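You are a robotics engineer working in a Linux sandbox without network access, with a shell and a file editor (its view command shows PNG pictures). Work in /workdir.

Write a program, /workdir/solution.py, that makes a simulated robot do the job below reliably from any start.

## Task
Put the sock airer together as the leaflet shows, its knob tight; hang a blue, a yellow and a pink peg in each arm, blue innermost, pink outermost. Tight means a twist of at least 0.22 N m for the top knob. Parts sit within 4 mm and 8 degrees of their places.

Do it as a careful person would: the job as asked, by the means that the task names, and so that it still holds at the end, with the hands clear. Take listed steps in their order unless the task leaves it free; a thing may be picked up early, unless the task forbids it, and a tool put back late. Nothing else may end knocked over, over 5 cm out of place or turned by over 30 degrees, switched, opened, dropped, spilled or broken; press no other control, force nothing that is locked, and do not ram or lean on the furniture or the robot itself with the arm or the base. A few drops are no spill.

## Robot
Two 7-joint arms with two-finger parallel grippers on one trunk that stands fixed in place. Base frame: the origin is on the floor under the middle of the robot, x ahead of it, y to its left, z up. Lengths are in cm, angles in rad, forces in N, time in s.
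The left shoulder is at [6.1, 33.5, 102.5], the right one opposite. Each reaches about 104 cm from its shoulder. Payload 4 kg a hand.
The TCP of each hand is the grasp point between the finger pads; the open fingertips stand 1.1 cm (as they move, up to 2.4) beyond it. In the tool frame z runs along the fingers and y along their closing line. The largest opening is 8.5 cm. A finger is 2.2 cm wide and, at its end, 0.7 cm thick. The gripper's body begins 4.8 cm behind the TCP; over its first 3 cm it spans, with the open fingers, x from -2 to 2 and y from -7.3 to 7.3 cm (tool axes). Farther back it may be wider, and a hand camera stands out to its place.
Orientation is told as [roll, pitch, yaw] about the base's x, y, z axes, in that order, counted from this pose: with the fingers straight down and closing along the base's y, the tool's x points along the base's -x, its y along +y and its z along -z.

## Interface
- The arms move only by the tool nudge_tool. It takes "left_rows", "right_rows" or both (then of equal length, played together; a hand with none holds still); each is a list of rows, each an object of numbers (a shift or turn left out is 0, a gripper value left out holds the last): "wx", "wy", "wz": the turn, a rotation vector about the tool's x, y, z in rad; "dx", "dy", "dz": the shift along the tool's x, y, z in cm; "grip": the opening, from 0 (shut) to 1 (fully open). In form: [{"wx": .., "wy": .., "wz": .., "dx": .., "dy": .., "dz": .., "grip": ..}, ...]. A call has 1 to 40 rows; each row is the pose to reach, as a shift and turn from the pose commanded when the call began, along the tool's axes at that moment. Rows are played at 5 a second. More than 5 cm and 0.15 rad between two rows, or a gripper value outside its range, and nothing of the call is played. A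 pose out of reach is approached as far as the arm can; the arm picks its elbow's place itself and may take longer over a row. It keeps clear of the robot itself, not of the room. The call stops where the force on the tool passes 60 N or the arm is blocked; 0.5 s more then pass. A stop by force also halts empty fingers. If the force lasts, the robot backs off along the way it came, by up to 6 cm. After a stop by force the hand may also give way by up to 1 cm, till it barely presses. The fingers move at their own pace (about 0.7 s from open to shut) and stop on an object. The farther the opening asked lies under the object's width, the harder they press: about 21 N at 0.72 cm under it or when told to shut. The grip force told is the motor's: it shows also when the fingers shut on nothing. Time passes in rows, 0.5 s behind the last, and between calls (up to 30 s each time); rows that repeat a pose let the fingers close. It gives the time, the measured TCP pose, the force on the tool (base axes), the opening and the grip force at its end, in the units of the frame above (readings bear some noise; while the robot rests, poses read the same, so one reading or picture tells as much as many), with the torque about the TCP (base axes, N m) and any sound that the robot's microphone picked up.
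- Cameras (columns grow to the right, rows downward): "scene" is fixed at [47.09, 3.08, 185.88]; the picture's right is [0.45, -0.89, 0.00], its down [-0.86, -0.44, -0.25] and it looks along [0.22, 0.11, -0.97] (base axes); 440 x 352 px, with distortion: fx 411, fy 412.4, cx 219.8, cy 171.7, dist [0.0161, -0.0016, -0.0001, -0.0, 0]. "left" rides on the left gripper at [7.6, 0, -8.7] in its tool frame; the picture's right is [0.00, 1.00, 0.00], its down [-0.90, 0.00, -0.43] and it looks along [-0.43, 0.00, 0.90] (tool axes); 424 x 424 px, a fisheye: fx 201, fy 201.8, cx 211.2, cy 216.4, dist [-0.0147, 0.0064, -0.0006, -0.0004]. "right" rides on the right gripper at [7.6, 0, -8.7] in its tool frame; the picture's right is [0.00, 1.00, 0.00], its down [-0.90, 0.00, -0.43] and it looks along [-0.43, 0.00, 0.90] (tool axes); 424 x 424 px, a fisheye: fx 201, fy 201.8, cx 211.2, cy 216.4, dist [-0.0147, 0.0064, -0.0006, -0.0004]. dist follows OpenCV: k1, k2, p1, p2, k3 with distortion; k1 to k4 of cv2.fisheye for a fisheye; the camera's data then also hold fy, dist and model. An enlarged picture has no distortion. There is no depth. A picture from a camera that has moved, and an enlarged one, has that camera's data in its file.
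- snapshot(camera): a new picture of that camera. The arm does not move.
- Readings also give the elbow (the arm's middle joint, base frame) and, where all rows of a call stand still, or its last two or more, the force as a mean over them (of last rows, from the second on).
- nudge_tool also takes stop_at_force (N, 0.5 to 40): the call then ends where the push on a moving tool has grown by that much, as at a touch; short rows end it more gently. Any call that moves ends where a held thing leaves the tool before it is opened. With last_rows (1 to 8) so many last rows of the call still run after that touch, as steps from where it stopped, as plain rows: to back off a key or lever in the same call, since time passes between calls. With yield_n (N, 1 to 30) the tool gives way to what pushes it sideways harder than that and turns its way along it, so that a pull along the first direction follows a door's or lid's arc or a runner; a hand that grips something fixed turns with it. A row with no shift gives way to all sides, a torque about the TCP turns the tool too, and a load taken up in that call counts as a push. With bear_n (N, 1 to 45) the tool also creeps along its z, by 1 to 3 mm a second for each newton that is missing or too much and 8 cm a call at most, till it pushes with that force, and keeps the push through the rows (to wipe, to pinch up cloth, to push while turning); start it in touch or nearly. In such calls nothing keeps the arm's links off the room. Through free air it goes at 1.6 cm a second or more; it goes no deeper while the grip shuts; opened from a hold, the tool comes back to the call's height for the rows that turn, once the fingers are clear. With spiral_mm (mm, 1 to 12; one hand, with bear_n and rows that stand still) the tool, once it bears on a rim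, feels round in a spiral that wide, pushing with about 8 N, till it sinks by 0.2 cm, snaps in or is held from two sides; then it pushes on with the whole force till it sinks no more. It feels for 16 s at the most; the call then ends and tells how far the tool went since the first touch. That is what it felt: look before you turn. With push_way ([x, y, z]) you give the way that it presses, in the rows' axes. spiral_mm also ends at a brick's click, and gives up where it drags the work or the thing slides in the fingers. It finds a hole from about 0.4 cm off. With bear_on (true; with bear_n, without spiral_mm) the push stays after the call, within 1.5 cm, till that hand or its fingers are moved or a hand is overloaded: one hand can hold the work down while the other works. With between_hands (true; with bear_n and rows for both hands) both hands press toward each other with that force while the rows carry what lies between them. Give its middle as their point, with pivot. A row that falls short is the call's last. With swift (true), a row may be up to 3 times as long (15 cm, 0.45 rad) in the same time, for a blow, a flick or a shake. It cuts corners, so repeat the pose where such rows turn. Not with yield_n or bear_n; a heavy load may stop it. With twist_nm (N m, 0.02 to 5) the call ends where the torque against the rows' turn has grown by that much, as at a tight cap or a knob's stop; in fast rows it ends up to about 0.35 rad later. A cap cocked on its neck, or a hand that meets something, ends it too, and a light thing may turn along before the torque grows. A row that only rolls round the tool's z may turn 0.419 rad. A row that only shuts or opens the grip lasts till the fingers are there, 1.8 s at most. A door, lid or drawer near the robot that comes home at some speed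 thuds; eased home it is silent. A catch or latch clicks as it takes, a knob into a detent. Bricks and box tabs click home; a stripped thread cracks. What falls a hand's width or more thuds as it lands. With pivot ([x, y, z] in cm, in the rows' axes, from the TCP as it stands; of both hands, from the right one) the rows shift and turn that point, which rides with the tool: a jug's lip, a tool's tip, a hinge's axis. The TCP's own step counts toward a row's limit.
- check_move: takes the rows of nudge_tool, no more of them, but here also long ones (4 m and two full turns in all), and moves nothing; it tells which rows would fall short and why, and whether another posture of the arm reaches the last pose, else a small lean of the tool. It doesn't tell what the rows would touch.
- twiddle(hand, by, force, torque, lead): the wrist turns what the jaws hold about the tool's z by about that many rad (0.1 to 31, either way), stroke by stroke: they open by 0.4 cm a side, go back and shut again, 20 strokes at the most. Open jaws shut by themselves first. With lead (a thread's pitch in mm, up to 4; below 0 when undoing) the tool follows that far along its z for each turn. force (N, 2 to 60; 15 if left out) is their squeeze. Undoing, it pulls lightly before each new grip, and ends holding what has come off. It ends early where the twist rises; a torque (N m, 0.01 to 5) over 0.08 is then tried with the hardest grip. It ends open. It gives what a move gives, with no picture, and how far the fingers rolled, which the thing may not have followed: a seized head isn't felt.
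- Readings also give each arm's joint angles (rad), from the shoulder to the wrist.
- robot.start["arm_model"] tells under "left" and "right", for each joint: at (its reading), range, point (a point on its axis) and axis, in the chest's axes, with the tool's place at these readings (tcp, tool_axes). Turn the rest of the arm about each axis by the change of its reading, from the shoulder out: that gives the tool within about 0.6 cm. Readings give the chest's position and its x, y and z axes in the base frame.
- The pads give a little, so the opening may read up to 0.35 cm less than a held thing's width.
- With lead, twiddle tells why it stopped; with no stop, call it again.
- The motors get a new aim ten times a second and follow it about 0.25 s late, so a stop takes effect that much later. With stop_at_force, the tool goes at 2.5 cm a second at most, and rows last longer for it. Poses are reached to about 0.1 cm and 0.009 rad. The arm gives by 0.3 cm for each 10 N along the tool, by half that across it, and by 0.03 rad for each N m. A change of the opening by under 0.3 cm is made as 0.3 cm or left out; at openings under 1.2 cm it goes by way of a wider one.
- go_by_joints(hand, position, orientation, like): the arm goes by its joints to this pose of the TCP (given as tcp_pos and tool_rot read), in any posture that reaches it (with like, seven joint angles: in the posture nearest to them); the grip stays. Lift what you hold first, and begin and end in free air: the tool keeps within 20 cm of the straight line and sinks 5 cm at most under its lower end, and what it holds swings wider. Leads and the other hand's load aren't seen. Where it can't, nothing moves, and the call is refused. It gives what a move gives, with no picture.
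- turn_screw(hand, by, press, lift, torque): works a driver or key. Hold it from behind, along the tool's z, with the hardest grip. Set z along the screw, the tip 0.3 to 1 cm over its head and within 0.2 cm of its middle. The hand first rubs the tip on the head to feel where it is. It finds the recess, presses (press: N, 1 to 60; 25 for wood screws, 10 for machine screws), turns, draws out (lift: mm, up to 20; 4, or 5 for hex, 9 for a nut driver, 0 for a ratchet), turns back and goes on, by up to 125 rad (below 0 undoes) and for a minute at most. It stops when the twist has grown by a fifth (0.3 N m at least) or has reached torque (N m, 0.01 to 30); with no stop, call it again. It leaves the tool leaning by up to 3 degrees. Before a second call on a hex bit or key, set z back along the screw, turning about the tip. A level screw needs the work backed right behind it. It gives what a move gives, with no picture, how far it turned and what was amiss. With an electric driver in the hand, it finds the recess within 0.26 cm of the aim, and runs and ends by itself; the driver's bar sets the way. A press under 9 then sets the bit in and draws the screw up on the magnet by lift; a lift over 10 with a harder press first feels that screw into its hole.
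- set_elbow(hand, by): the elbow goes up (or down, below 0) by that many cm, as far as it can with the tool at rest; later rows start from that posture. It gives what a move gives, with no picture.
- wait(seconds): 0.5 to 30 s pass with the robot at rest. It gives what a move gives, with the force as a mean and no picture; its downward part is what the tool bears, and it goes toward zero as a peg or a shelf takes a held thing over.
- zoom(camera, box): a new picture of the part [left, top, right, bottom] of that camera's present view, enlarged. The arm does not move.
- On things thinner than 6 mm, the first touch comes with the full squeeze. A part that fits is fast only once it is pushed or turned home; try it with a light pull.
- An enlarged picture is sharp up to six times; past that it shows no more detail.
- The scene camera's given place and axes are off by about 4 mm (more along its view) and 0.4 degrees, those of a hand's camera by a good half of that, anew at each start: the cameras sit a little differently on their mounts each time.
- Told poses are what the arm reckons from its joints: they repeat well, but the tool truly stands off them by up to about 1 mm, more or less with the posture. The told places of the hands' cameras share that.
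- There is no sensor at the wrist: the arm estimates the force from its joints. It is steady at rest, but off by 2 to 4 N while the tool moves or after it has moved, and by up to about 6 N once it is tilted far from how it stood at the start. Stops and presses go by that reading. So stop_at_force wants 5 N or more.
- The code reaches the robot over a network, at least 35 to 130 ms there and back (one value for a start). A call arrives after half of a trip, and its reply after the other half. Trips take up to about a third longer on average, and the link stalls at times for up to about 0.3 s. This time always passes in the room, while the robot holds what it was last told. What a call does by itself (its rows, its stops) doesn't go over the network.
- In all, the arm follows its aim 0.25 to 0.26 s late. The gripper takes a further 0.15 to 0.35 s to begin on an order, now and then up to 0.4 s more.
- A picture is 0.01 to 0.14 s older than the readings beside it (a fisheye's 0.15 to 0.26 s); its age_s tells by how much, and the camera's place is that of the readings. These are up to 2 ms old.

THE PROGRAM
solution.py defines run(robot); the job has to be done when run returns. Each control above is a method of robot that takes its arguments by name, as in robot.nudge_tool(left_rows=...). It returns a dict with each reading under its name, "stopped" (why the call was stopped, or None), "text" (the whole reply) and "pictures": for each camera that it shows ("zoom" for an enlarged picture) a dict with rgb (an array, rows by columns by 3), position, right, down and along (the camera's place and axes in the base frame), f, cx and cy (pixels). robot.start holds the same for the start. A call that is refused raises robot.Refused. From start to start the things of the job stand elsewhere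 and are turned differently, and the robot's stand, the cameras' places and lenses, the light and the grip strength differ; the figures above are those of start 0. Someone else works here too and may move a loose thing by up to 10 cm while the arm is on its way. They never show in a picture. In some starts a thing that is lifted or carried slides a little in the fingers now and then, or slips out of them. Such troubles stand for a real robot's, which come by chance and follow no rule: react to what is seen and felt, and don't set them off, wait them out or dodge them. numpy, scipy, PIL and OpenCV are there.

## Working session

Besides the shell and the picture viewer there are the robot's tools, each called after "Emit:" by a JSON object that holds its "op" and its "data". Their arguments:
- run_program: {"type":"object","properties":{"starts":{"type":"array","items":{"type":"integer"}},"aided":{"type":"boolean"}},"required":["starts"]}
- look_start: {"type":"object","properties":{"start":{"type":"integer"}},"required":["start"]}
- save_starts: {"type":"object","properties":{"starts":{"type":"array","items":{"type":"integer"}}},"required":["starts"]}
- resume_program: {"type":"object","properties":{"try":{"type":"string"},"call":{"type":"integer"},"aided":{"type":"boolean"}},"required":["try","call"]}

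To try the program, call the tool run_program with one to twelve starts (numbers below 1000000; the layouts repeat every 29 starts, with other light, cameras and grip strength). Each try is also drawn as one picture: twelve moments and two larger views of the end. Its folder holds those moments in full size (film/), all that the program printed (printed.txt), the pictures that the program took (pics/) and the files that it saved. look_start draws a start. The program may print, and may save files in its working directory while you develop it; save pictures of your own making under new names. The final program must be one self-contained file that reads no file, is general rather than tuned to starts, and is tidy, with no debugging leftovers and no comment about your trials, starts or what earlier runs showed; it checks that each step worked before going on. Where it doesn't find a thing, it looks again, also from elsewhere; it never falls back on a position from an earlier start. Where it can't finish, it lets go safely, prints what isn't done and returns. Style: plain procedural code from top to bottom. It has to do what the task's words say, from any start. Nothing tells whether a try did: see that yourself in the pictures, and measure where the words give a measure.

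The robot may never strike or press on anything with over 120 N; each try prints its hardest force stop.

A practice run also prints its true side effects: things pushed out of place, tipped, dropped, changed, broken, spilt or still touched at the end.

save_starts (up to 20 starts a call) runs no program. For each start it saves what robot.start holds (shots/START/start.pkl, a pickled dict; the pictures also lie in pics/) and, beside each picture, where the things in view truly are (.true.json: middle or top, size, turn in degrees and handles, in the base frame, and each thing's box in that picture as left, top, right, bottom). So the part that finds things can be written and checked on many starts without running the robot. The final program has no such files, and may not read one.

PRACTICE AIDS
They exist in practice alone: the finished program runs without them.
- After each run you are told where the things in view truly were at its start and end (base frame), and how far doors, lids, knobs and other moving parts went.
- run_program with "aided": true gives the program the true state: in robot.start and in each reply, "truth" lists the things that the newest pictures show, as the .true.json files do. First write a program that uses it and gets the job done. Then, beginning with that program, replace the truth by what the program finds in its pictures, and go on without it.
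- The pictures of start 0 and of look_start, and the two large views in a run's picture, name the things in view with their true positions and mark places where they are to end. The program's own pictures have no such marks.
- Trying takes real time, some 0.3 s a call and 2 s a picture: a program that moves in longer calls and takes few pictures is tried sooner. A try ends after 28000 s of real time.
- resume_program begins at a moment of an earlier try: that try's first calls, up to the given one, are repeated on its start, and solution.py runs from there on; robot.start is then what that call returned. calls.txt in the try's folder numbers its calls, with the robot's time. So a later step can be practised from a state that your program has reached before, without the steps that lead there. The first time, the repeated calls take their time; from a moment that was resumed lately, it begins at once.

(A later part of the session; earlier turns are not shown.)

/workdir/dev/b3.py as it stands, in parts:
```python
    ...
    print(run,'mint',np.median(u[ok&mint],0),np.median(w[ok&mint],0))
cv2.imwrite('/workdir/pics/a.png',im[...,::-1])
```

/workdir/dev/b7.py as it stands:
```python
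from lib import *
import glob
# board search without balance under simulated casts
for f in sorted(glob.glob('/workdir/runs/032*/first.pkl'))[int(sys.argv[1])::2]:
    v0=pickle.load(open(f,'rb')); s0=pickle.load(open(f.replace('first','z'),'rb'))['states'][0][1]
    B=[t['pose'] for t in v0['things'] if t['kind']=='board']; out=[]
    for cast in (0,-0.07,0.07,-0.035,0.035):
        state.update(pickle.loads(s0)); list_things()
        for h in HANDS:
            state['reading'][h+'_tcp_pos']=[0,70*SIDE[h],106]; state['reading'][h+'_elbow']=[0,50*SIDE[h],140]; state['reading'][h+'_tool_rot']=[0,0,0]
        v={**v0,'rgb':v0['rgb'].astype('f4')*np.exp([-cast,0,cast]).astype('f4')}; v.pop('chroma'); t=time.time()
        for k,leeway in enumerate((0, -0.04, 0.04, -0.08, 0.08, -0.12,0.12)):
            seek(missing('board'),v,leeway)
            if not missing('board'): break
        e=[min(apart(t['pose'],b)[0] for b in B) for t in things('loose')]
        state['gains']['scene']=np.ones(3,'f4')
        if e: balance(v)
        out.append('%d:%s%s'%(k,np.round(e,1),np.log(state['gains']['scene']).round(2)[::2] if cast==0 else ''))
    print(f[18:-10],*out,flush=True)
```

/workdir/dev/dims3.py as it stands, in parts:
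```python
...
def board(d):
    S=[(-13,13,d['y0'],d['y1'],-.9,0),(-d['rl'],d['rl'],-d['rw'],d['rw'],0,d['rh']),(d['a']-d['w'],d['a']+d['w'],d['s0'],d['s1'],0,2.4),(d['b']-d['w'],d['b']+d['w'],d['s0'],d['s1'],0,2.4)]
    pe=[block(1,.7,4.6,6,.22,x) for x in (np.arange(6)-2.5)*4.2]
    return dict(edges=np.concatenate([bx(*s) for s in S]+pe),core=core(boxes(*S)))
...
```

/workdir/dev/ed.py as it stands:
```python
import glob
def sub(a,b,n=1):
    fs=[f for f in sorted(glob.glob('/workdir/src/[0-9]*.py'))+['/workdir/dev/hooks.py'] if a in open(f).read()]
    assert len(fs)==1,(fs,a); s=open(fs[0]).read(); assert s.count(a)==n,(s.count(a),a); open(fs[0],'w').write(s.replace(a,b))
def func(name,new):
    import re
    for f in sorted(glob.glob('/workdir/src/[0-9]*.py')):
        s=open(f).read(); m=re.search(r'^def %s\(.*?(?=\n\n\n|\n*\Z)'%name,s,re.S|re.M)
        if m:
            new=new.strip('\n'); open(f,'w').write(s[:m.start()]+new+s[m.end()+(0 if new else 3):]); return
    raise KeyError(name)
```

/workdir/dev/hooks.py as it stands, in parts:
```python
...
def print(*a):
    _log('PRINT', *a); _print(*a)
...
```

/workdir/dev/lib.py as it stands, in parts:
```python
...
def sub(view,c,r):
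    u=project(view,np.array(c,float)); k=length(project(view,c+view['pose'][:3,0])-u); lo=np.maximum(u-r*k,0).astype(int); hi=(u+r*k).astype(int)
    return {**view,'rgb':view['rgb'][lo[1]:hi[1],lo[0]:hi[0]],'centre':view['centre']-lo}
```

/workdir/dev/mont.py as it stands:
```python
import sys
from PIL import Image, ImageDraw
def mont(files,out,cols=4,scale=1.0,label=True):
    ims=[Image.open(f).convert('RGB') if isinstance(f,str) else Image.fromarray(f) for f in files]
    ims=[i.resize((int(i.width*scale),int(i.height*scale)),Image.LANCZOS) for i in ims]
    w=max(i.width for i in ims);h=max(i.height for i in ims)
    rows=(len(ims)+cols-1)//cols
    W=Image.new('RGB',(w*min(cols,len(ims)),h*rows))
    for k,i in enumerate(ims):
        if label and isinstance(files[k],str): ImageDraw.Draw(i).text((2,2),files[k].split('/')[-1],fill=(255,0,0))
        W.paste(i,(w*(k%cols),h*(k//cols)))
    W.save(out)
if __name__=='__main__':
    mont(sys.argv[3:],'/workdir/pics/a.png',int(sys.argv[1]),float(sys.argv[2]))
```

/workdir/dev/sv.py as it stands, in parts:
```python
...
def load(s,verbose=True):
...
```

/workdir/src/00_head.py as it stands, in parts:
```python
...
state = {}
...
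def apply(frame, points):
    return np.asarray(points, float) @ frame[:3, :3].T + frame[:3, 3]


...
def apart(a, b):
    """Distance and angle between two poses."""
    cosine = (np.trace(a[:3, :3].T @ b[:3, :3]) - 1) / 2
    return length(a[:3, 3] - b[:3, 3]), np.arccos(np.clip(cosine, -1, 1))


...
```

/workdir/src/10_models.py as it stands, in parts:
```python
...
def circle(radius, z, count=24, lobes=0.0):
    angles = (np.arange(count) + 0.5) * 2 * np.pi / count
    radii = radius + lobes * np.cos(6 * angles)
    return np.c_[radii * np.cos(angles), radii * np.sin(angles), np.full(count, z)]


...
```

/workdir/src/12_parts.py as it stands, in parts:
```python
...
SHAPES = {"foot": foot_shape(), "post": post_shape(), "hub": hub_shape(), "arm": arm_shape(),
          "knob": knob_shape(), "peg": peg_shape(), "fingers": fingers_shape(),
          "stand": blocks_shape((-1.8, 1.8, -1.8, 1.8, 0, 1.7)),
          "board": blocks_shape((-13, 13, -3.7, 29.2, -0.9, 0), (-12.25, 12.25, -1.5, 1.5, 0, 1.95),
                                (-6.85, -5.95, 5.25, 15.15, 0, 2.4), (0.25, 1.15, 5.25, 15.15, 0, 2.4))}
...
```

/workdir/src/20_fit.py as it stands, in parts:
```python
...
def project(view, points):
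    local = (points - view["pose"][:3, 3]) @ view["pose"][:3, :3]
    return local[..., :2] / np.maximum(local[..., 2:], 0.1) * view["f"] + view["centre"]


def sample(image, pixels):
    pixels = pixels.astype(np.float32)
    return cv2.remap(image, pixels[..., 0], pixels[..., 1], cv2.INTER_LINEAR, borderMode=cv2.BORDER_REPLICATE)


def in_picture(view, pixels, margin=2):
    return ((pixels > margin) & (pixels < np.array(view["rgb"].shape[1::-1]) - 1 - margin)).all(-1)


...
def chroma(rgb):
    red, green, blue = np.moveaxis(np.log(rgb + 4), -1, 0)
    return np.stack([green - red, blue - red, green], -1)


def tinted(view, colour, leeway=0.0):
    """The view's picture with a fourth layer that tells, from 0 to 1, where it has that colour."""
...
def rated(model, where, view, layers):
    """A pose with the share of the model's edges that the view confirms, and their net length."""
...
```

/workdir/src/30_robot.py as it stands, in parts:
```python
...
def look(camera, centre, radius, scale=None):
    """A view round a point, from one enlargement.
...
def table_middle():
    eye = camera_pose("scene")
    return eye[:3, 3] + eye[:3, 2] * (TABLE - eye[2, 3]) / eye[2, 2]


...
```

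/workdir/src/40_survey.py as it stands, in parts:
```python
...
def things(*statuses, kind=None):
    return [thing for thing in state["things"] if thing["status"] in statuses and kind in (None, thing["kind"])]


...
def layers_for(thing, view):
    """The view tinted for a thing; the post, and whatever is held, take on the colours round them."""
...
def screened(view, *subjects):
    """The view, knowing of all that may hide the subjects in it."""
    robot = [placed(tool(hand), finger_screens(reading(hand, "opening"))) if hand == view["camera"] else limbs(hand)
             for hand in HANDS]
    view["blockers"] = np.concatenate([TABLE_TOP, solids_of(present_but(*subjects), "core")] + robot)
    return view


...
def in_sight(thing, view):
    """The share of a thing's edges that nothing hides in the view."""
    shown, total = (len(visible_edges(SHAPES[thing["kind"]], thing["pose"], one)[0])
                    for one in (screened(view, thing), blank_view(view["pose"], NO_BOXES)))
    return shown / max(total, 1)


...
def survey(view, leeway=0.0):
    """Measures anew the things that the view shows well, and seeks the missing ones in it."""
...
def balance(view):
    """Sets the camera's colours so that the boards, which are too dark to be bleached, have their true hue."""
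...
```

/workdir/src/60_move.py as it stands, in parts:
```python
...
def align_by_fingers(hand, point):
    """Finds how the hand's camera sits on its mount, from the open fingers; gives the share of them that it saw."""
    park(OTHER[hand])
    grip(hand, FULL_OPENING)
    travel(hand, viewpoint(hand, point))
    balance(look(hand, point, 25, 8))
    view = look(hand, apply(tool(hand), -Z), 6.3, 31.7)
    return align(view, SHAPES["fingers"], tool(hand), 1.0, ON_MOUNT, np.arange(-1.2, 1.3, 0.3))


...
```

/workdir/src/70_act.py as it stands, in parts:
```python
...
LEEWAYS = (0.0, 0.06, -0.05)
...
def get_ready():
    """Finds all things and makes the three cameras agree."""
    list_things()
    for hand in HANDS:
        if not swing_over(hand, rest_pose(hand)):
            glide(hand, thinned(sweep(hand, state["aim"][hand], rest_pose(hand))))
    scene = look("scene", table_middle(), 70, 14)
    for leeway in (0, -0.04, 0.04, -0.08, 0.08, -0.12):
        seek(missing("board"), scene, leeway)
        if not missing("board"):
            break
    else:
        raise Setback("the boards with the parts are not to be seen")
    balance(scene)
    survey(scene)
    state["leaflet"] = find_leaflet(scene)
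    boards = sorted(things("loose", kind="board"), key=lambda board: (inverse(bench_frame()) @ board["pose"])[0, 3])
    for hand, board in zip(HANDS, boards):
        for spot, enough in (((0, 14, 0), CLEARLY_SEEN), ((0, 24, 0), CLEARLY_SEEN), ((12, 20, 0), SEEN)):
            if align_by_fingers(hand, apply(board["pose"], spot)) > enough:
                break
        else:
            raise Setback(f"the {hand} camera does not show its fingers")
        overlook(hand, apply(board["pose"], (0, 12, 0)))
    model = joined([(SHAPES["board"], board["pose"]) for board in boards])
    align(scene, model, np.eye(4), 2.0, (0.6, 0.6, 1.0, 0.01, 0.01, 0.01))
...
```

```bash
cd /workdir/dev && python - <<'EOF'
s=open('b7.py').read()
s=s.replace("# board search","""_ln=lying_near; SH=[]
def lying_near(*a):
    m=_ln(*a); SH.append((m.share,m.evidence,min(apart(m.pose,b)[0] for b in B))); return m
# board search""").replace("print(f[18:-10],*out,flush=True)","S=np.array(SH); SH.clear(); T=S[S[:,2]<2]; F=S[S[:,2]>=2]; print(f[18:-10],'true',np.sort(T[:,0])[:4].round(2),T[:,1].min().round(),'false',F[np.argsort(-F[:,0])[:3]].round(2).tolist(),flush=True)")
open('b8.py','w').write(s)
EOF
export OMP_NUM_THREADS=1 OPENBLAS_NUM_THREADS=1; (python b8.py 0 > /tmp/o0 2>&1 & python b8.py 1 > /tmp/o1 2>&1; wait); cat /tmp/o0 /tmp/o1
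```

```text
Traceback (most recent call last):
  File "/workdir/dev/b8.py", line 22, in <module>
    S=np.array(SH); SH.clear(); T=S[S[:,2]<2]; F=S[S[:,2]>=2]; print(f[18:-10],'true',np.sort(T[:,0])[:4].round(2),T[:,1].min().round(),'false',F[np.argsort(-F[:,0])[:3]].round(2).tolist(),flush=True)
                                    ~^^^^^
IndexError: too many indices for array: array is 1-dimensional, but 2 were indexed
Traceback (most recent call last):
  File "/workdir/dev/b8.py", line 22, in <module>
    S=np.array(SH); SH.clear(); T=S[S[:,2]<2]; F=S[S[:,2]>=2]; print(f[18:-10],'true',np.sort(T[:,0])[:4].round(2),T[:,1].min().round(),'false',F[np.argsort(-F[:,0])[:3]].round(2).tolist(),flush=True)
                                    ~^^^^^
IndexError: too many indices for array: array is 1-dimensional, but 2 were indexed
```

```bash
cd /workdir/dev && sed -i 's/^# board search/import lib; lib.lying_near=lying_near\n# board search/' b8.py
export OMP_NUM_THREADS=1 OPENBLAS_NUM_THREADS=1; (python b8.py 0 > /tmp/o0 2>&1 & python b8.py 1 > /tmp/o1 2>&1; wait); cat /tmp/o0 /tmp/o1
```

```text
start115 true [0.61 0.61 0.71 0.73] 49.0 false [[0.27, -26.0, 35.4], [0.27, -26.16, 17.89], [0.24, -21.99, 29.39]]
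start117 true [0.53 0.53 0.58 0.61] 32.0 false [[0.38, 11.63, 27.21], [0.32, -2.49, 62.74], [0.32, -3.04, 17.88]]
start121 true [0.52 0.66 0.67 0.77] 29.0 false [[0.27, -20.28, 13.01], [0.17, -34.33, 17.55], [0.07, -63.5, 55.57]]
start123 true [0.56 0.56 0.59 0.61] 39.0 false [[0.34, -10.31, 26.08], [0.34, -11.08, 26.08], [0.28, -21.54, 42.44]]
start128 true [0.46 0.46 0.67 0.73] 12.0 false [[0.24, -33.06, 22.47], [0.23, -34.88, 30.23], [0.21, -37.83, 26.49]]
start4 true [0.66 0.71 0.76 0.76] 57.0 false [[0.37, -2.56, 12.41], [0.36, 1.37, 56.5], [0.35, 0.17, 56.5]]
start116 true [0.56 0.56 0.58 0.59] 42.0 false [[0.29, -17.48, 15.5], [0.19, -29.54, 63.1], [0.13, -46.03, 37.6]]
start118 true [0.61 0.61 0.7  0.72] 46.0 false [[0.47, 8.43, 77.54], [0.46, 8.61, 78.62], [0.44, 7.55, 78.63]]
start122 true [0.56 0.56 0.6  0.64] 44.0 false [[0.33, -14.15, 27.2], [0.29, -23.69, 11.76], [0.25, -29.58, 38.88]]
start127 true [0.41 0.44 0.56 0.6 ] 5.0 false [[0.44, 13.0, 72.47], [0.35, 7.72, 72.28], [0.33, 10.95, 65.08]]
start130 true [0.45 0.45 0.53 0.54] 11.0 false [[0.34, -12.8, 5.16], [0.31, -12.02, 53.74], [0.31, -13.72, 54.25]]
```

```bash
cd /workdir && cat > /tmp/e.py <<'EOF'
import sys; sys.path.insert(0,'dev')
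from ed import *
func('balance','''def balance(view, values, hue):
    """Sets the camera's colours so that the bulk of those pixel values get that hue."""
    green, blue = np.median(chroma(values), 0)[:2] - hue
    gains = np.exp([green, 0, green - blue]).astype(np.float32)
    state["gains"][view["camera"]] *= gains
    view["rgb"] *= gains
    view.pop("chroma", None)


def balance_by_table(view):
    """A first guess at the colours: the table's wood is the brighter half of the view's middle."""
    middle = slice(int(0.3 * len(view["rgb"])), int(0.7 * len(view["rgb"])))
    values = view["rgb"][middle, middle].reshape(-1, 3)
    balance(view, values[values[:, 1] >= np.median(values[:, 1])], (-0.16, -0.43))


def balance_by_boards(view):
    """Unlike the table, the boards keep their hue in glaring light."""
    grid = [(x, y, 0) for x in range(-11, 12) for y in range(1, 26)]
    pixels = project(view, np.concatenate([apply(board["pose"], grid) for board in things("loose", kind="board")]))
    balance(view, sample(view["rgb"], pixels[in_picture(view, pixels)][None])[0], (-0.265, -0.595))
''')
sub('''    balance(scene)
''','''    balance_by_boards(scene)
''')
sub('''    for leeway in (0, -0.04, 0.04, -0.08, 0.08, -0.12):''','''    balance_by_table(scene)
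    for leeway in (0, -0.04, 0.04, -0.08, 0.08, -0.12):''')
sub('balance(look(hand, point, 25, 8))','balance_by_boards(look(hand, point, 25, 8))')
EOF
python /tmp/e.py && cat > dev/r1.py <<'EOF'
"""replay get_ready from recorded looks"""
import lib
from lib import *
import glob
d=glob.glob('/workdir/runs/036*'+sys.argv[1])[0]; z=pickle.load(open(d+'/looks.pkl','rb')); L=z['looks']; it=iter(L); Zs=[]
state.update(pickle.loads(L[0]['state'])); state['lens']=z['lens']
lib.call=lambda name,**k:{'pictures':{'zoom':Zs.pop(0)}}
for n in ('travel','park','grip','swing_over'): setattr(lib,n,lambda *a:True)
_look=lib.look; V=[]
def look2(cam,*a):
    l=next(it); assert l['args'][0]==cam and l['args'][2:]==a[1:],(l['args'],a); state['reading']=pickle.loads(l['state'])['reading']; Zs[:]=l['zooms']
    return _look(*l['args'])
lib.look=look2
_sv=lib.survey; ims=[]
def sv(view,*a):
    _sv(view,*a); o=[]
    for t in things('loose'):
        if in_sight(t,view)>.5:
            q=rated(SHAPES[t['kind']],t['pose'],screened(view,t),layers_for(t,view)).share; o.append('%s%.0f'%(t['name'][:2],100*q))
    print(sys.argv[1],view['camera'],np.log(state['gains'][view['camera']])[::2].round(2),'miss',[t['name'] for t in things('missing')],*o)
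    V.append(view)
lib.survey=sv
get_ready()
pickle.dump(([{**v,'chroma':None} for v in V],{k:v for k,v in state.items() if k not in('lens','first view')}),open('/tmp/r%s.pkl'%sys.argv[1],'wb'))
EOF
cd dev; export OMP_NUM_THREADS=1 OPENBLAS_NUM_THREADS=1; time (echo 126 235 237 210 251 202 218 216 | xargs -n1 -P2 python r1.py)
```

```text
126 scene [ 0.03 -0.04] miss [] bo74 bo69 fo69 po74 hu76 bl75 bl74 bl67 bl51 ye76 ye73 ye55 ye45 pi74 pi69 pi62 pi56 ar74 ar82 ar82 ar66 kn81
126 left [ 0.04 -0.05] miss [] bo71 po83 bl63 bl65 ye73 ye70 pi67 ar70 ar90
126 right [ 0.03 -0.05] miss [] bo78 hu79 bl65 bl68 ye64 ye62 pi70 pi59 ar92 ar77 kn80
235 scene [-0.07  0.1 ] miss ['yellow peg', 'arm'] bo49 bo69 fo60 po73 hu82 bl71 bl53 bl59 bl55 ye43 ye43 ye51 pi66 pi64 pi59 pi53 ar92 ar87 ar83 kn78
235 left [-0.03  0.06] miss ['yellow peg'] bo76 po78 bl56 bl61 ye43 ye57 pi64 ar80 ar71
235 right [-0.03  0.04] miss [] bo76 hu75 bl72 bl61 ye57 pi62 pi70 ar92 ar72 kn77
210 scene [-0.07  0.12] miss [] bo80 bo82 fo81 po80 hu92 bl71 bl67 bl60 bl59 ye73 ye70 ye66 ye60 pi67 pi66 pi64 pi60 ar91 ar91 ar87 ar94 kn86
210 left [-0.02  0.  ] miss [] bo82 po81 bl58 bl62 ye68 ye72 pi67 ar84 ar75
210 right [-0.05  0.06] miss [] bo72 hu81 bl68 bl63 ye62 ye64 pi68 pi68 ar93 ar86 kn74
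237 scene [-0.05  0.08] miss ['foot'] bo85 bo88 po78 hu88 bl70 bl61 bl56 bl55 ye70 ye69 ye67 ye65 pi67 pi61 pi58 pi58 ar88 ar79 ar80 ar94 kn81
237 left [-0.02  0.04] miss ['foot'] bo78 po79 bl52 bl49 ye52 ye67 pi60 pi58 ar91 ar89
237 right [-0.1  0.1] miss ['foot'] bo84 hu69 bl53 bl49 ye59 pi63 pi61 ar94 ar91 kn63
202 scene [-0.1   0.11] miss [] bo67 bo78 fo73 po74 hu92 bl73 bl67 bl66 bl64 ye73 ye72 ye68 ye67 pi71 pi71 pi69 pi69 ar91 ar90 ar87 ar90 kn80
202 left [ 0.01 -0.  ] miss [] bo70 po79 bl65 bl63 ye74 ye74 pi68 ar76 ar89
202 right [-0.    0.03] miss [] bo68 hu88 bl62 bl66 ye66 pi53 pi71 ar90 ar86 kn74
251 scene [-0.02 -0.  ] miss [] bo75 bo73 fo87 po77 hu89 bl70 bl69 bl69 bl69 ye68 ye68 ye67 ye59 pi67 pi66 pi64 pi63 ar87 ar81 ar84 ar86 kn85
251 left [ 0.05 -0.07] miss [] bo77 po80 bl63 ye75 ye72 pi70 ar91 ar93
251 right [ 0.01 -0.09] miss [] bo71 hu74 bl55 bl47 ye49 pi55 pi54 ar80 ar87 kn75
218 scene [-0.07  0.07] miss [] bo77 bo85 fo77 po69 hu93 bl72 bl63 bl60 bl60 ye75 ye67 ye67 ye66 pi71 pi66 pi63 pi63 ar89 ar91 ar86 ar80 kn82
218 left [-0.02  0.04] miss [] bo69 po78 bl64 bl64 ye72 ye74 pi67 pi72 ar83 ar84
218 right [-0.05  0.01] miss [] bo68 hu84 bl68 bl70 ye73 ye67 pi72 pi70 ar92 ar93 kn82
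216 scene [0.02 0.02] miss [] bo79 bo77 fo86 po63 hu89 bl73 bl73 bl65 bl62 ye77 ye77 ye69 ye66 pi74 pi68 pi63 pi60 ar80 ar87 ar84 ar91 kn75
216 left [0.01 0.02] miss [] bo77 po80 bl63 bl62 ye72 ye74 pi66 ar87 ar84
216 right [ 0.02 -0.01] miss [] bo78 fo74 hu83 bl64 bl64 ye66 ye67 pi64 pi68 ar86 ar87 kn83
real	7m41.605s
user	14m28.332s
sys	0m6.696s
```

```bash
cd /workdir/dev && cat > r2.py <<'EOF'
from lib import *
ims=[]
for n in sys.argv[1:]:
    V,s=pickle.load(open(f'/tmp/r{n}.pkl','rb')); v=V[0]; v.pop('chroma'); state.update(s)
    z=pickle.load(open(glob.glob(f'/workdir/runs/036*{n}')[0]+'/looks.pkl','rb')); T=[t for l in z['looks'][:7] for t in l['truth'] if 'foot' in t['name']]
    o=[]
    for t in things('loose'):
        if t['kind'] in('foot','hub'):
            p=apply(t['pose'],circle(5,1.2,30) if t['kind']=='foot' else circle(2.4,1.1,30)); o.append((t['kind'],np.median(chroma(sample(v['rgb'],project(v,p)[None])[0]),0).round(2)))
    print(n,o)
    c=sub(v,table_middle(),48); L=tinted(c,'white')
    if len(ims)<4: ims+=[cv2.resize(np.clip(c['rgb']*.85,0,255).astype('u1'),(640,640),interpolation=cv2.INTER_AREA),cv2.resize((L[...,[3,3,3]]*255).astype('u1'),(640,640),interpolation=cv2.INTER_AREA)]
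mont(ims,'/workdir/pics/a.png',2,1)
EOF
python r2.py 237 235 126 210 202 251 218 216
```

```text
237 [('hub', array([0.05, 0.12, 5.56], dtype=float32))]
235 [('foot', array([0.04, 0.06, 5.65], dtype=float32)), ('hub', array([0.06, 0.1 , 5.54], dtype=float32))]
126 [('foot', array([-0.02, -0.08,  5.65], dtype=float32)), ('hub', array([-0.03, -0.08,  5.55], dtype=float32))]
210 [('foot', array([0.04, 0.07, 5.62], dtype=float32)), ('hub', array([0.04, 0.1 , 5.52], dtype=float32))]
202 [('foot', array([0.1 , 0.19, 5.57], dtype=float32)), ('hub', array([0.09, 0.14, 5.55], dtype=float32))]
251 [('foot', array([-0.01, -0.03,  5.73], dtype=float32)), ('hub', array([ 0.  , -0.02,  5.56], dtype=float32))]
218 [('foot', array([0.07, 0.13, 5.56], dtype=float32)), ('hub', array([0.07, 0.08, 5.55], dtype=float32))]
216 [('foot', array([-0.01, -0.02,  5.23], dtype=float32)), ('hub', array([-0.01,  0.01,  5.14], dtype=float32))]
```

View /workdir/pics/a.png

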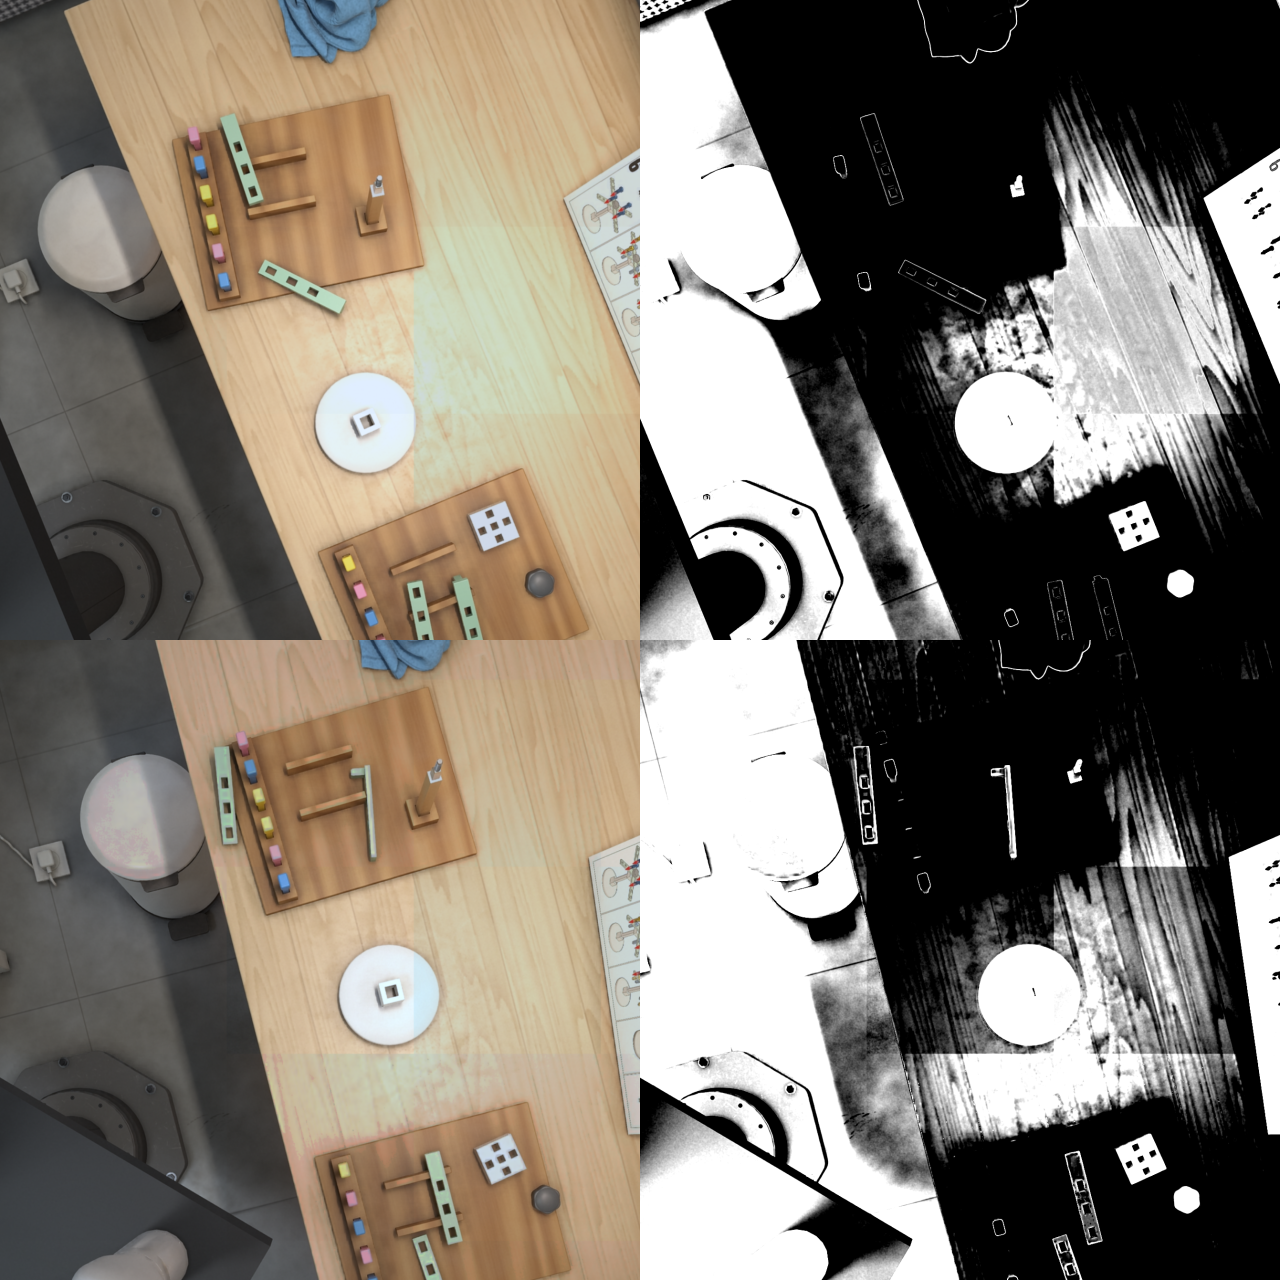

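```bash
cd /workdir && cat > /tmp/e.py <<'EOF'
import sys; sys.path.insert(0,'dev')
from ed import *
sub('''    balance(view, sample(view["rgb"], pixels[in_picture(view, pixels)][None])[0], (-0.265, -0.595))
''','''    hue = (-0.305, -0.69) if view["camera"] == "scene" else (-0.265, -0.595)
    balance(view, sample(view["rgb"], pixels[in_picture(view, pixels)][None])[0], hue)
''')
sub('''    survey(scene)
''','''    survey(scene)
    if things("missing"):
        survey(scene, min(LEEWAYS))
''')
EOF
python /tmp/e.py; cd dev; export OMP_NUM_THREADS=1 OPENBLAS_NUM_THREADS=1; time (echo 126 235 237 202 | xargs -n1 -P2 python r1.py)
```

```text
126 scene [ 0.07 -0.09] miss ['arm', 'arm', 'arm'] bo74 bo68 fo64 po75 hu66 bl76 bl70 bl61 bl38 ye76 ye73 ye55 ye45 pi74 pi69 pi60 pi52 ar63 kn81
126 scene [ 0.07 -0.09] miss ['arm', 'arm', 'arm'] bo74 bo69 fo63 po75 hu67 bl76 bl70 bl59 bl38 ye76 ye73 ye55 ye45 pi74 pi70 pi60 pi53 ar71 kn81
126 left [ 0.04 -0.05] miss ['arm', 'arm'] bo71 po83 bl63 bl65 ye73 ye70 pi65 ar70 ar90
126 right [ 0.03 -0.05] miss [] bo78 hu79 bl65 bl68 ye64 ye62 pi70 pi59 ar77 ar92 kn80
235 scene [-0.03  0.04] miss ['post', 'yellow peg', 'yellow peg', 'yellow peg', 'arm'] bo51 bo39 fo60 hu74 bl59 bl56 bl54 bl53 ye58 pi66 pi67 pi62 pi59 ar91 ar87 ar91 kn70
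235 scene [-0.03  0.04] miss ['yellow peg', 'yellow peg', 'yellow peg', 'arm'] bo51 bo39 fo60 po49 hu76 bl60 bl55 bl54 bl54 ye58 pi53 pi71 pi62 pi59 ar89 ar91 ar92 kn78
235 left [-0.03  0.07] miss ['yellow peg', 'yellow peg'] bo39 bl39 bl47 ye59 pi11 pi60 ar80 ar69
235 right [-0.03  0.04] miss ['yellow peg'] bo76 hu75 bl72 bl62 ye57 pi70 pi63 ar92 ar72 kn77
237 scene [-0.01  0.02] miss ['foot'] bo87 bo89 po78 hu81 bl67 bl62 bl61 bl57 ye71 ye69 ye67 ye65 pi67 pi61 pi60 pi59 ar88 ar84 ar79 ar94 kn79
237 scene [-0.01  0.02] miss [] bo85 bo89 fo64 po78 hu77 bl67 bl62 bl61 bl55 ye71 ye70 ye67 ye65 pi67 pi61 pi59 pi59 ar89 ar78 ar90 ar95 kn82
237 left [-0.02  0.04] miss [] bo78 po78 bl51 bl48 ye53 ye67 pi60 pi58 ar91 ar89
237 right [-0.1  0.1] miss [] bo83 hu69 bl54 bl51 ye59 pi62 pi61 ar94 ar91 kn63
202 scene [-0.06  0.06] miss [] bo68 bo79 fo73 po74 hu86 bl73 bl68 bl64 bl64 ye72 ye72 ye67 ye67 pi71 pi71 pi70 pi69 ar91 ar90 ar87 ar90 kn77
202 left [ 0.01 -0.  ] miss [] bo69 po79 bl65 bl62 ye74 ye74 pi68 ar75 ar89
202 right [-0.    0.03] miss [] bo68 hu88 bl63 bl66 ye66 pi53 pi71 ar90 ar87 kn74
real	5m1.842s
user	9m42.495s
sys	0m5.344s
```

```bash
cd /workdir && grep -n "STEP 13" runs/032_start123/log.txt; awk '$1>=645 && $1<=760' runs/032_start123/log.txt | cut -c1-190 | head -90; cat dev/v.py
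```

```text
369: 645   1187 STEP 13 blue peg 1 real 1870 cpu 190
 645   1187   v156 seated left q0.66 e2.4 blue peg#8 [73.42 23.76 89.3 ] y28.3 t0.3 ERR [0.02 0.06 0.1 ] y-1 t-2
 645   1187   rise 0.20
 645   1187 STEP 13 blue peg 1 real 1870 cpu 190
 645   1187 way blue peg left cost 2.1  g7 at [-0.51  0.    1.36] z [ 0.26  0.   -0.97] y [-0. -1. -0.] hold 0.3
 648   1194   v157 loose left q0.58 e1.9 blue peg#7 [ 57.29 -19.37  75.9 ] y-84.8 t0.1
 652   1201   press None left [-0.02  0.06  0.  ] F [-1.4  0.  -0.3] 
 653   1201   v158 loose left q0.54 e1.7 blue peg#7 [ 57.31 -19.39  75.9 ] y-85.5 t0.0
 657   1206   v159 load left q0.65 e2.3 blue peg#7 [ 57.22 -18.35  78.15] y-84.7 t17.1
 657   1206      moved in hand [-0.36  0.    0.56] [ -0.   -17.08   0.  ] op 1.4
 657   1206 way blue peg left cost 2.0  g0 at [-0.9   0.    1.87] z [ 0.54  0.   -0.84] y [ 0. -1. -0.] hold 2.4
 660   1213   v160 host left q0.88 e25.4 arm#17 [71.86 13.91 89.3 ] y-60.7 t0.1 ERR [-0.04  0.11  0.  ] y0 t0
 661   1213   v161 load left q0.57 e1.8 blue peg#7 [73.51 19.62 94.97] y-61.7 t0.4
 661   1213      moved in hand [0.   0.01 0.04] [-0.01  0.34  0.  ] op 1.4
 664   1217   v162 load left q0.58 e1.8 blue peg#7 [70.97 15.48 94.94] y-60.8 t0.2
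 664   1217      moved in hand [-0.02  0.01  0.02] [-0.01  0.   -0.  ] op 1.4
 666   1222   ! nudge_tool left stopped in row 12 (left hand): the force on the tool changed by as much as was asked; the commanded pose now lies on the row's line, as far along as the tool 
 666   1222   press None left [ 0.09 -0.09  4.55] F [1.2 0.2 1.9] off seat [ 0.11 -0.11  3.6 ]
 667   1222   v163 load left q0.59 e1.9 blue peg#7 [71.12 15.36 92.67] y-60.9 t0.7
 667   1222      moved in hand [-0.01  0.    0.02] [-0.    0.07  0.  ] op 1.4
 668   1225   ! nudge_tool left stopped in row 9 (left hand): the force on the tool changed by as much as was asked; the commanded pose now lies on the row's line, as far along as the tool g
 668   1225   press None left [0.05 0.05 5.28] F [ 0.5 -0.6  2.7] off seat [ 0.15 -0.06  3.53]
 669   1225   v164 load left q0.61 e2.0 blue peg#7 [71.16 15.39 92.61] y-61.0 t0.9
 669   1225      moved in hand [-0.02  0.    0.01] [-0.    0.08  0.  ] op 1.4
 671   1228   ! nudge_tool left stopped in row 9 (left hand): the force on the tool changed by as much as was asked; the commanded pose now lies on the row's line, as far along as the tool g
 671   1228   press None left [-0.02  0.06  5.44] F [ 0.6 -0.9  3. ] off seat [ 0.22 -0.15  3.56]
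 672   1228   v165 load left q0.63 e2.1 blue peg#7 [71.17 15.42 92.66] y-61.0 t1.7
 672   1228      moved in hand [0.   0.   0.01] [-0.   -0.72  0.  ] op 1.4
 675   1233   ! nudge_tool left stopped in row 10 (left hand): the force on the tool changed by as much as was asked; the commanded pose now lies on the row's line, as far along as the tool 
 675   1233   press None left [ 0.02 -0.05  5.42] F [-0.5 -0.1  2.6] off seat [ 0.   -0.14  3.5 ]
 676   1233   v166 load left q0.60 e2.0 blue peg#7 [71.09 15.39 92.6 ] y-60.9 t2.1
 676   1233      moved in hand [-0.01  0.    0.01] [-0.    0.14 -0.  ] op 1.4
 679   1238   ! nudge_tool left stopped in row 12 (left hand): the force on the tool changed by as much as was asked; the commanded pose now lies on the row's line, as far along as the tool 
 679   1238   press None left [ 0.13 -0.08  5.39] F [-0.4  1.4  2. ] off seat [ 0.47 -0.07  3.36]
 680   1238   v167 load left q0.58 e1.8 blue peg#7 [71.44 15.32 92.47] y-61.0 t2.0
 680   1238      moved in hand [-0.01  0.   -0.  ] [-0.    0.09  0.  ] op 1.4
 684   1248   press None left [0.16 0.1  1.12] F [-2.2  3.   2.6] off seat [ 0.43  0.07 -0.99]
 685   1248   v168 load left q0.41 e0.7 blue peg#7 [71.58 15.35 88.14] y-60.9 t5.1
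 685   1248      moved in hand [ 0.01  0.02 -0.01] [-0.02  0.06 -0.  ] op 1.4
 688   1252   v169 host left q0.81 e18.2 arm#17 [72.02 14.03 89.3 ] y-59.0 t0.1 ERR [-0.08  0.13 -0.  ] y0 t0
 689   1252   v170 seated left q0.27 e-0.3 blue peg#7 [71.09 15.64 92.77] y-59.0 t0.7
 689   1252   rise inf
 693   1257   v171 host left q0.79 e16.8 arm#17 [72.1  13.99 89.3 ] y-58.9 t0.0 ERR [ 0.    0.09 -0.  ] y0 t0
 698   1268   ! nudge_tool left stopped in row 23 (left hand): the force on the tool changed by as much as was asked; the commanded pose now lies on the row's line, as far along as the tool 
 698   1268   press None left [ 0.08 -0.04  2.26] F [ 0.5 -0.3  3.1] 
 700   1278   ! nudge_tool left stopped in row 32 (left hand): the force on the tool changed by as much as was asked; the commanded pose now lies on the row's line, as far along as the tool 
 700   1278   press None left [ 0.38 -0.13  3.89] F [-0.4  1.2  3.5] 
 701   1280   TAMP 0.65
 701   1280 PRINT Trying again: the blue peg is not in its place.
 729   1287 survey s172 scene cpu 8 missing []
 729   1287 STEP 14 blue peg 1 real 2054 cpu 204
 734   1310   v173 host left q0.72 e22.4 arm#17 [72.08 14.   89.3 ] y-58.8 t0.0 ERR [-0.02  0.1   0.  ] y0 t0
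 739   1322   ! nudge_tool left stopped in row 24 (left hand): the force on the tool changed by as much as was asked; the commanded pose now lies on the row's line, as far along as the tool 
 739   1322   press None left [ 0.08 -0.18  2.21] F [-0.8  1.1  1.3] 
 741   1331   ! nudge_tool left stopped in row 31 (left hand): the force on the tool changed by as much as was asked; the commanded pose now lies on the row's line, as far along as the tool 
 741   1331   press None left [ 0.35 -0.26  3.84] F [-3.2  1.1  2.6] 
 742   1333   TAMP 0.60
 742   1333 PRINT Trying again: the blue peg is not in its place.
from lib import *
def views(run):
    out={}
    for r in pickle.load(open(f'/workdir/runs/{run}/z.pkl','rb'))['views']: out[r['n']]=r
    return out
def dec(r):
    v=dict(r['view']); v['rgb']=cv2.imdecode(v['jpg'],1).astype('f4')/.9; return v
def pic(r,s=1,W=None):
    v=dec(r); im=draw(v,[(SHAPES[r['model']],r['match'][2] if W is None else W)],s); cv2.putText(im,'%d %s %.2f'%(r['n'],r['tag'],r['match'][1]),(3,14),0,.5,(0,0,255),1); return im
if __name__=='__main__':
    s=float(sys.argv[1]); ims=[]
    for a in sys.argv[2:]:
        if 'start' in a: V=views(a)
        else: ims.append(pic(V[int(a)],s))
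    mont(ims,'/workdir/pics/a.png',int(1700/400/s),1)
```

```bash
cd /workdir && sed -i 's/(-0.305, -0.69)/(-0.275, -0.65)/' src/40_survey.py; cd dev; export OMP_NUM_THREADS=1 OPENBLAS_NUM_THREADS=1; python v.py 1.05 032_start123 163 166 167 168 169 170 171 173;  time (echo 126 235 237 202 | xargs -n1 -P2 python r1.py)
```

```text
235 scene [-0.06  0.05] miss ['yellow peg', 'arm'] bo50 bo70 fo60 po73 hu79 bl70 bl44 bl58 bl54 ye51 ye49 ye57 pi66 pi65 pi65 pi59 ar93 ar87 ar89 kn74
235 scene [-0.06  0.05] miss ['yellow peg', 'arm'] bo50 bo70 fo60 po73 hu79 bl71 bl44 bl58 bl54 ye51 ye49 ye58 pi66 pi62 pi65 pi55 ar91 ar90 ar92 kn80
235 left [-0.03  0.06] miss ['yellow peg'] bo76 po78 bl56 bl60 ye43 ye57 pi64 ar82 ar71
235 right [-0.03  0.04] miss [] bo76 hu75 bl72 bl60 ye57 pi71 pi63 ar92 ar72 kn77
126 scene [ 0.04 -0.08] miss ['arm'] bo77 bo70 fo66 po75 hu69 bl76 bl73 bl66 bl44 ye76 ye73 ye57 ye48 pi74 pi69 pi60 pi53 ar81 ar80 ar66 kn81
126 scene [ 0.04 -0.08] miss ['arm'] bo77 bo70 fo65 po75 hu69 bl76 bl74 bl64 bl44 ye77 ye73 ye57 ye48 pi74 pi70 pi60 pi52 ar91 ar81 ar68 kn81
126 left [ 0.04 -0.05] miss ['arm'] bo71 po83 bl64 bl65 ye73 ye70 pi67 ar90 ar70
126 right [ 0.03 -0.05] miss [] bo78 hu79 bl65 bl69 ye64 ye62 pi70 pi59 ar78 ar92 kn80
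202 scene [-0.09  0.07] miss [] bo68 bo79 fo73 po74 hu91 bl73 bl68 bl65 bl64 ye72 ye72 ye68 ye67 pi71 pi71 pi69 pi69 ar91 ar90 ar87 ar90 kn79
202 left [ 0.01 -0.  ] miss [] bo70 po79 bl65 bl63 ye74 ye74 pi69 ar76 ar89
202 right [-0.    0.03] miss [] bo68 hu88 bl65 bl66 ye66 pi54 pi71 ar90 ar86 kn74
237 scene [-0.04  0.03] miss ['foot'] bo87 bo89 po78 hu81 bl69 bl64 bl63 bl54 ye70 ye69 ye67 ye65 pi66 pi61 pi59 pi59 ar88 ar79 ar80 ar94 kn80
237 scene [-0.04  0.03] miss [] bo87 bo88 fo64 po78 hu81 bl69 bl61 bl62 bl56 ye71 ye70 ye67 ye65 pi67 pi61 pi59 pi59 ar88 ar79 ar90 ar95 kn83
237 left [-0.02  0.04] miss [] bo78 po78 bl52 bl49 ye52 ye67 pi59 pi58 ar91 ar89
237 right [-0.1  0.1] miss [] bo83 hu69 bl54 bl49 ye59 pi61 pi61 ar94 ar91 kn64
real	5m15.862s
user	9m15.252s
sys	0m4.872s
```

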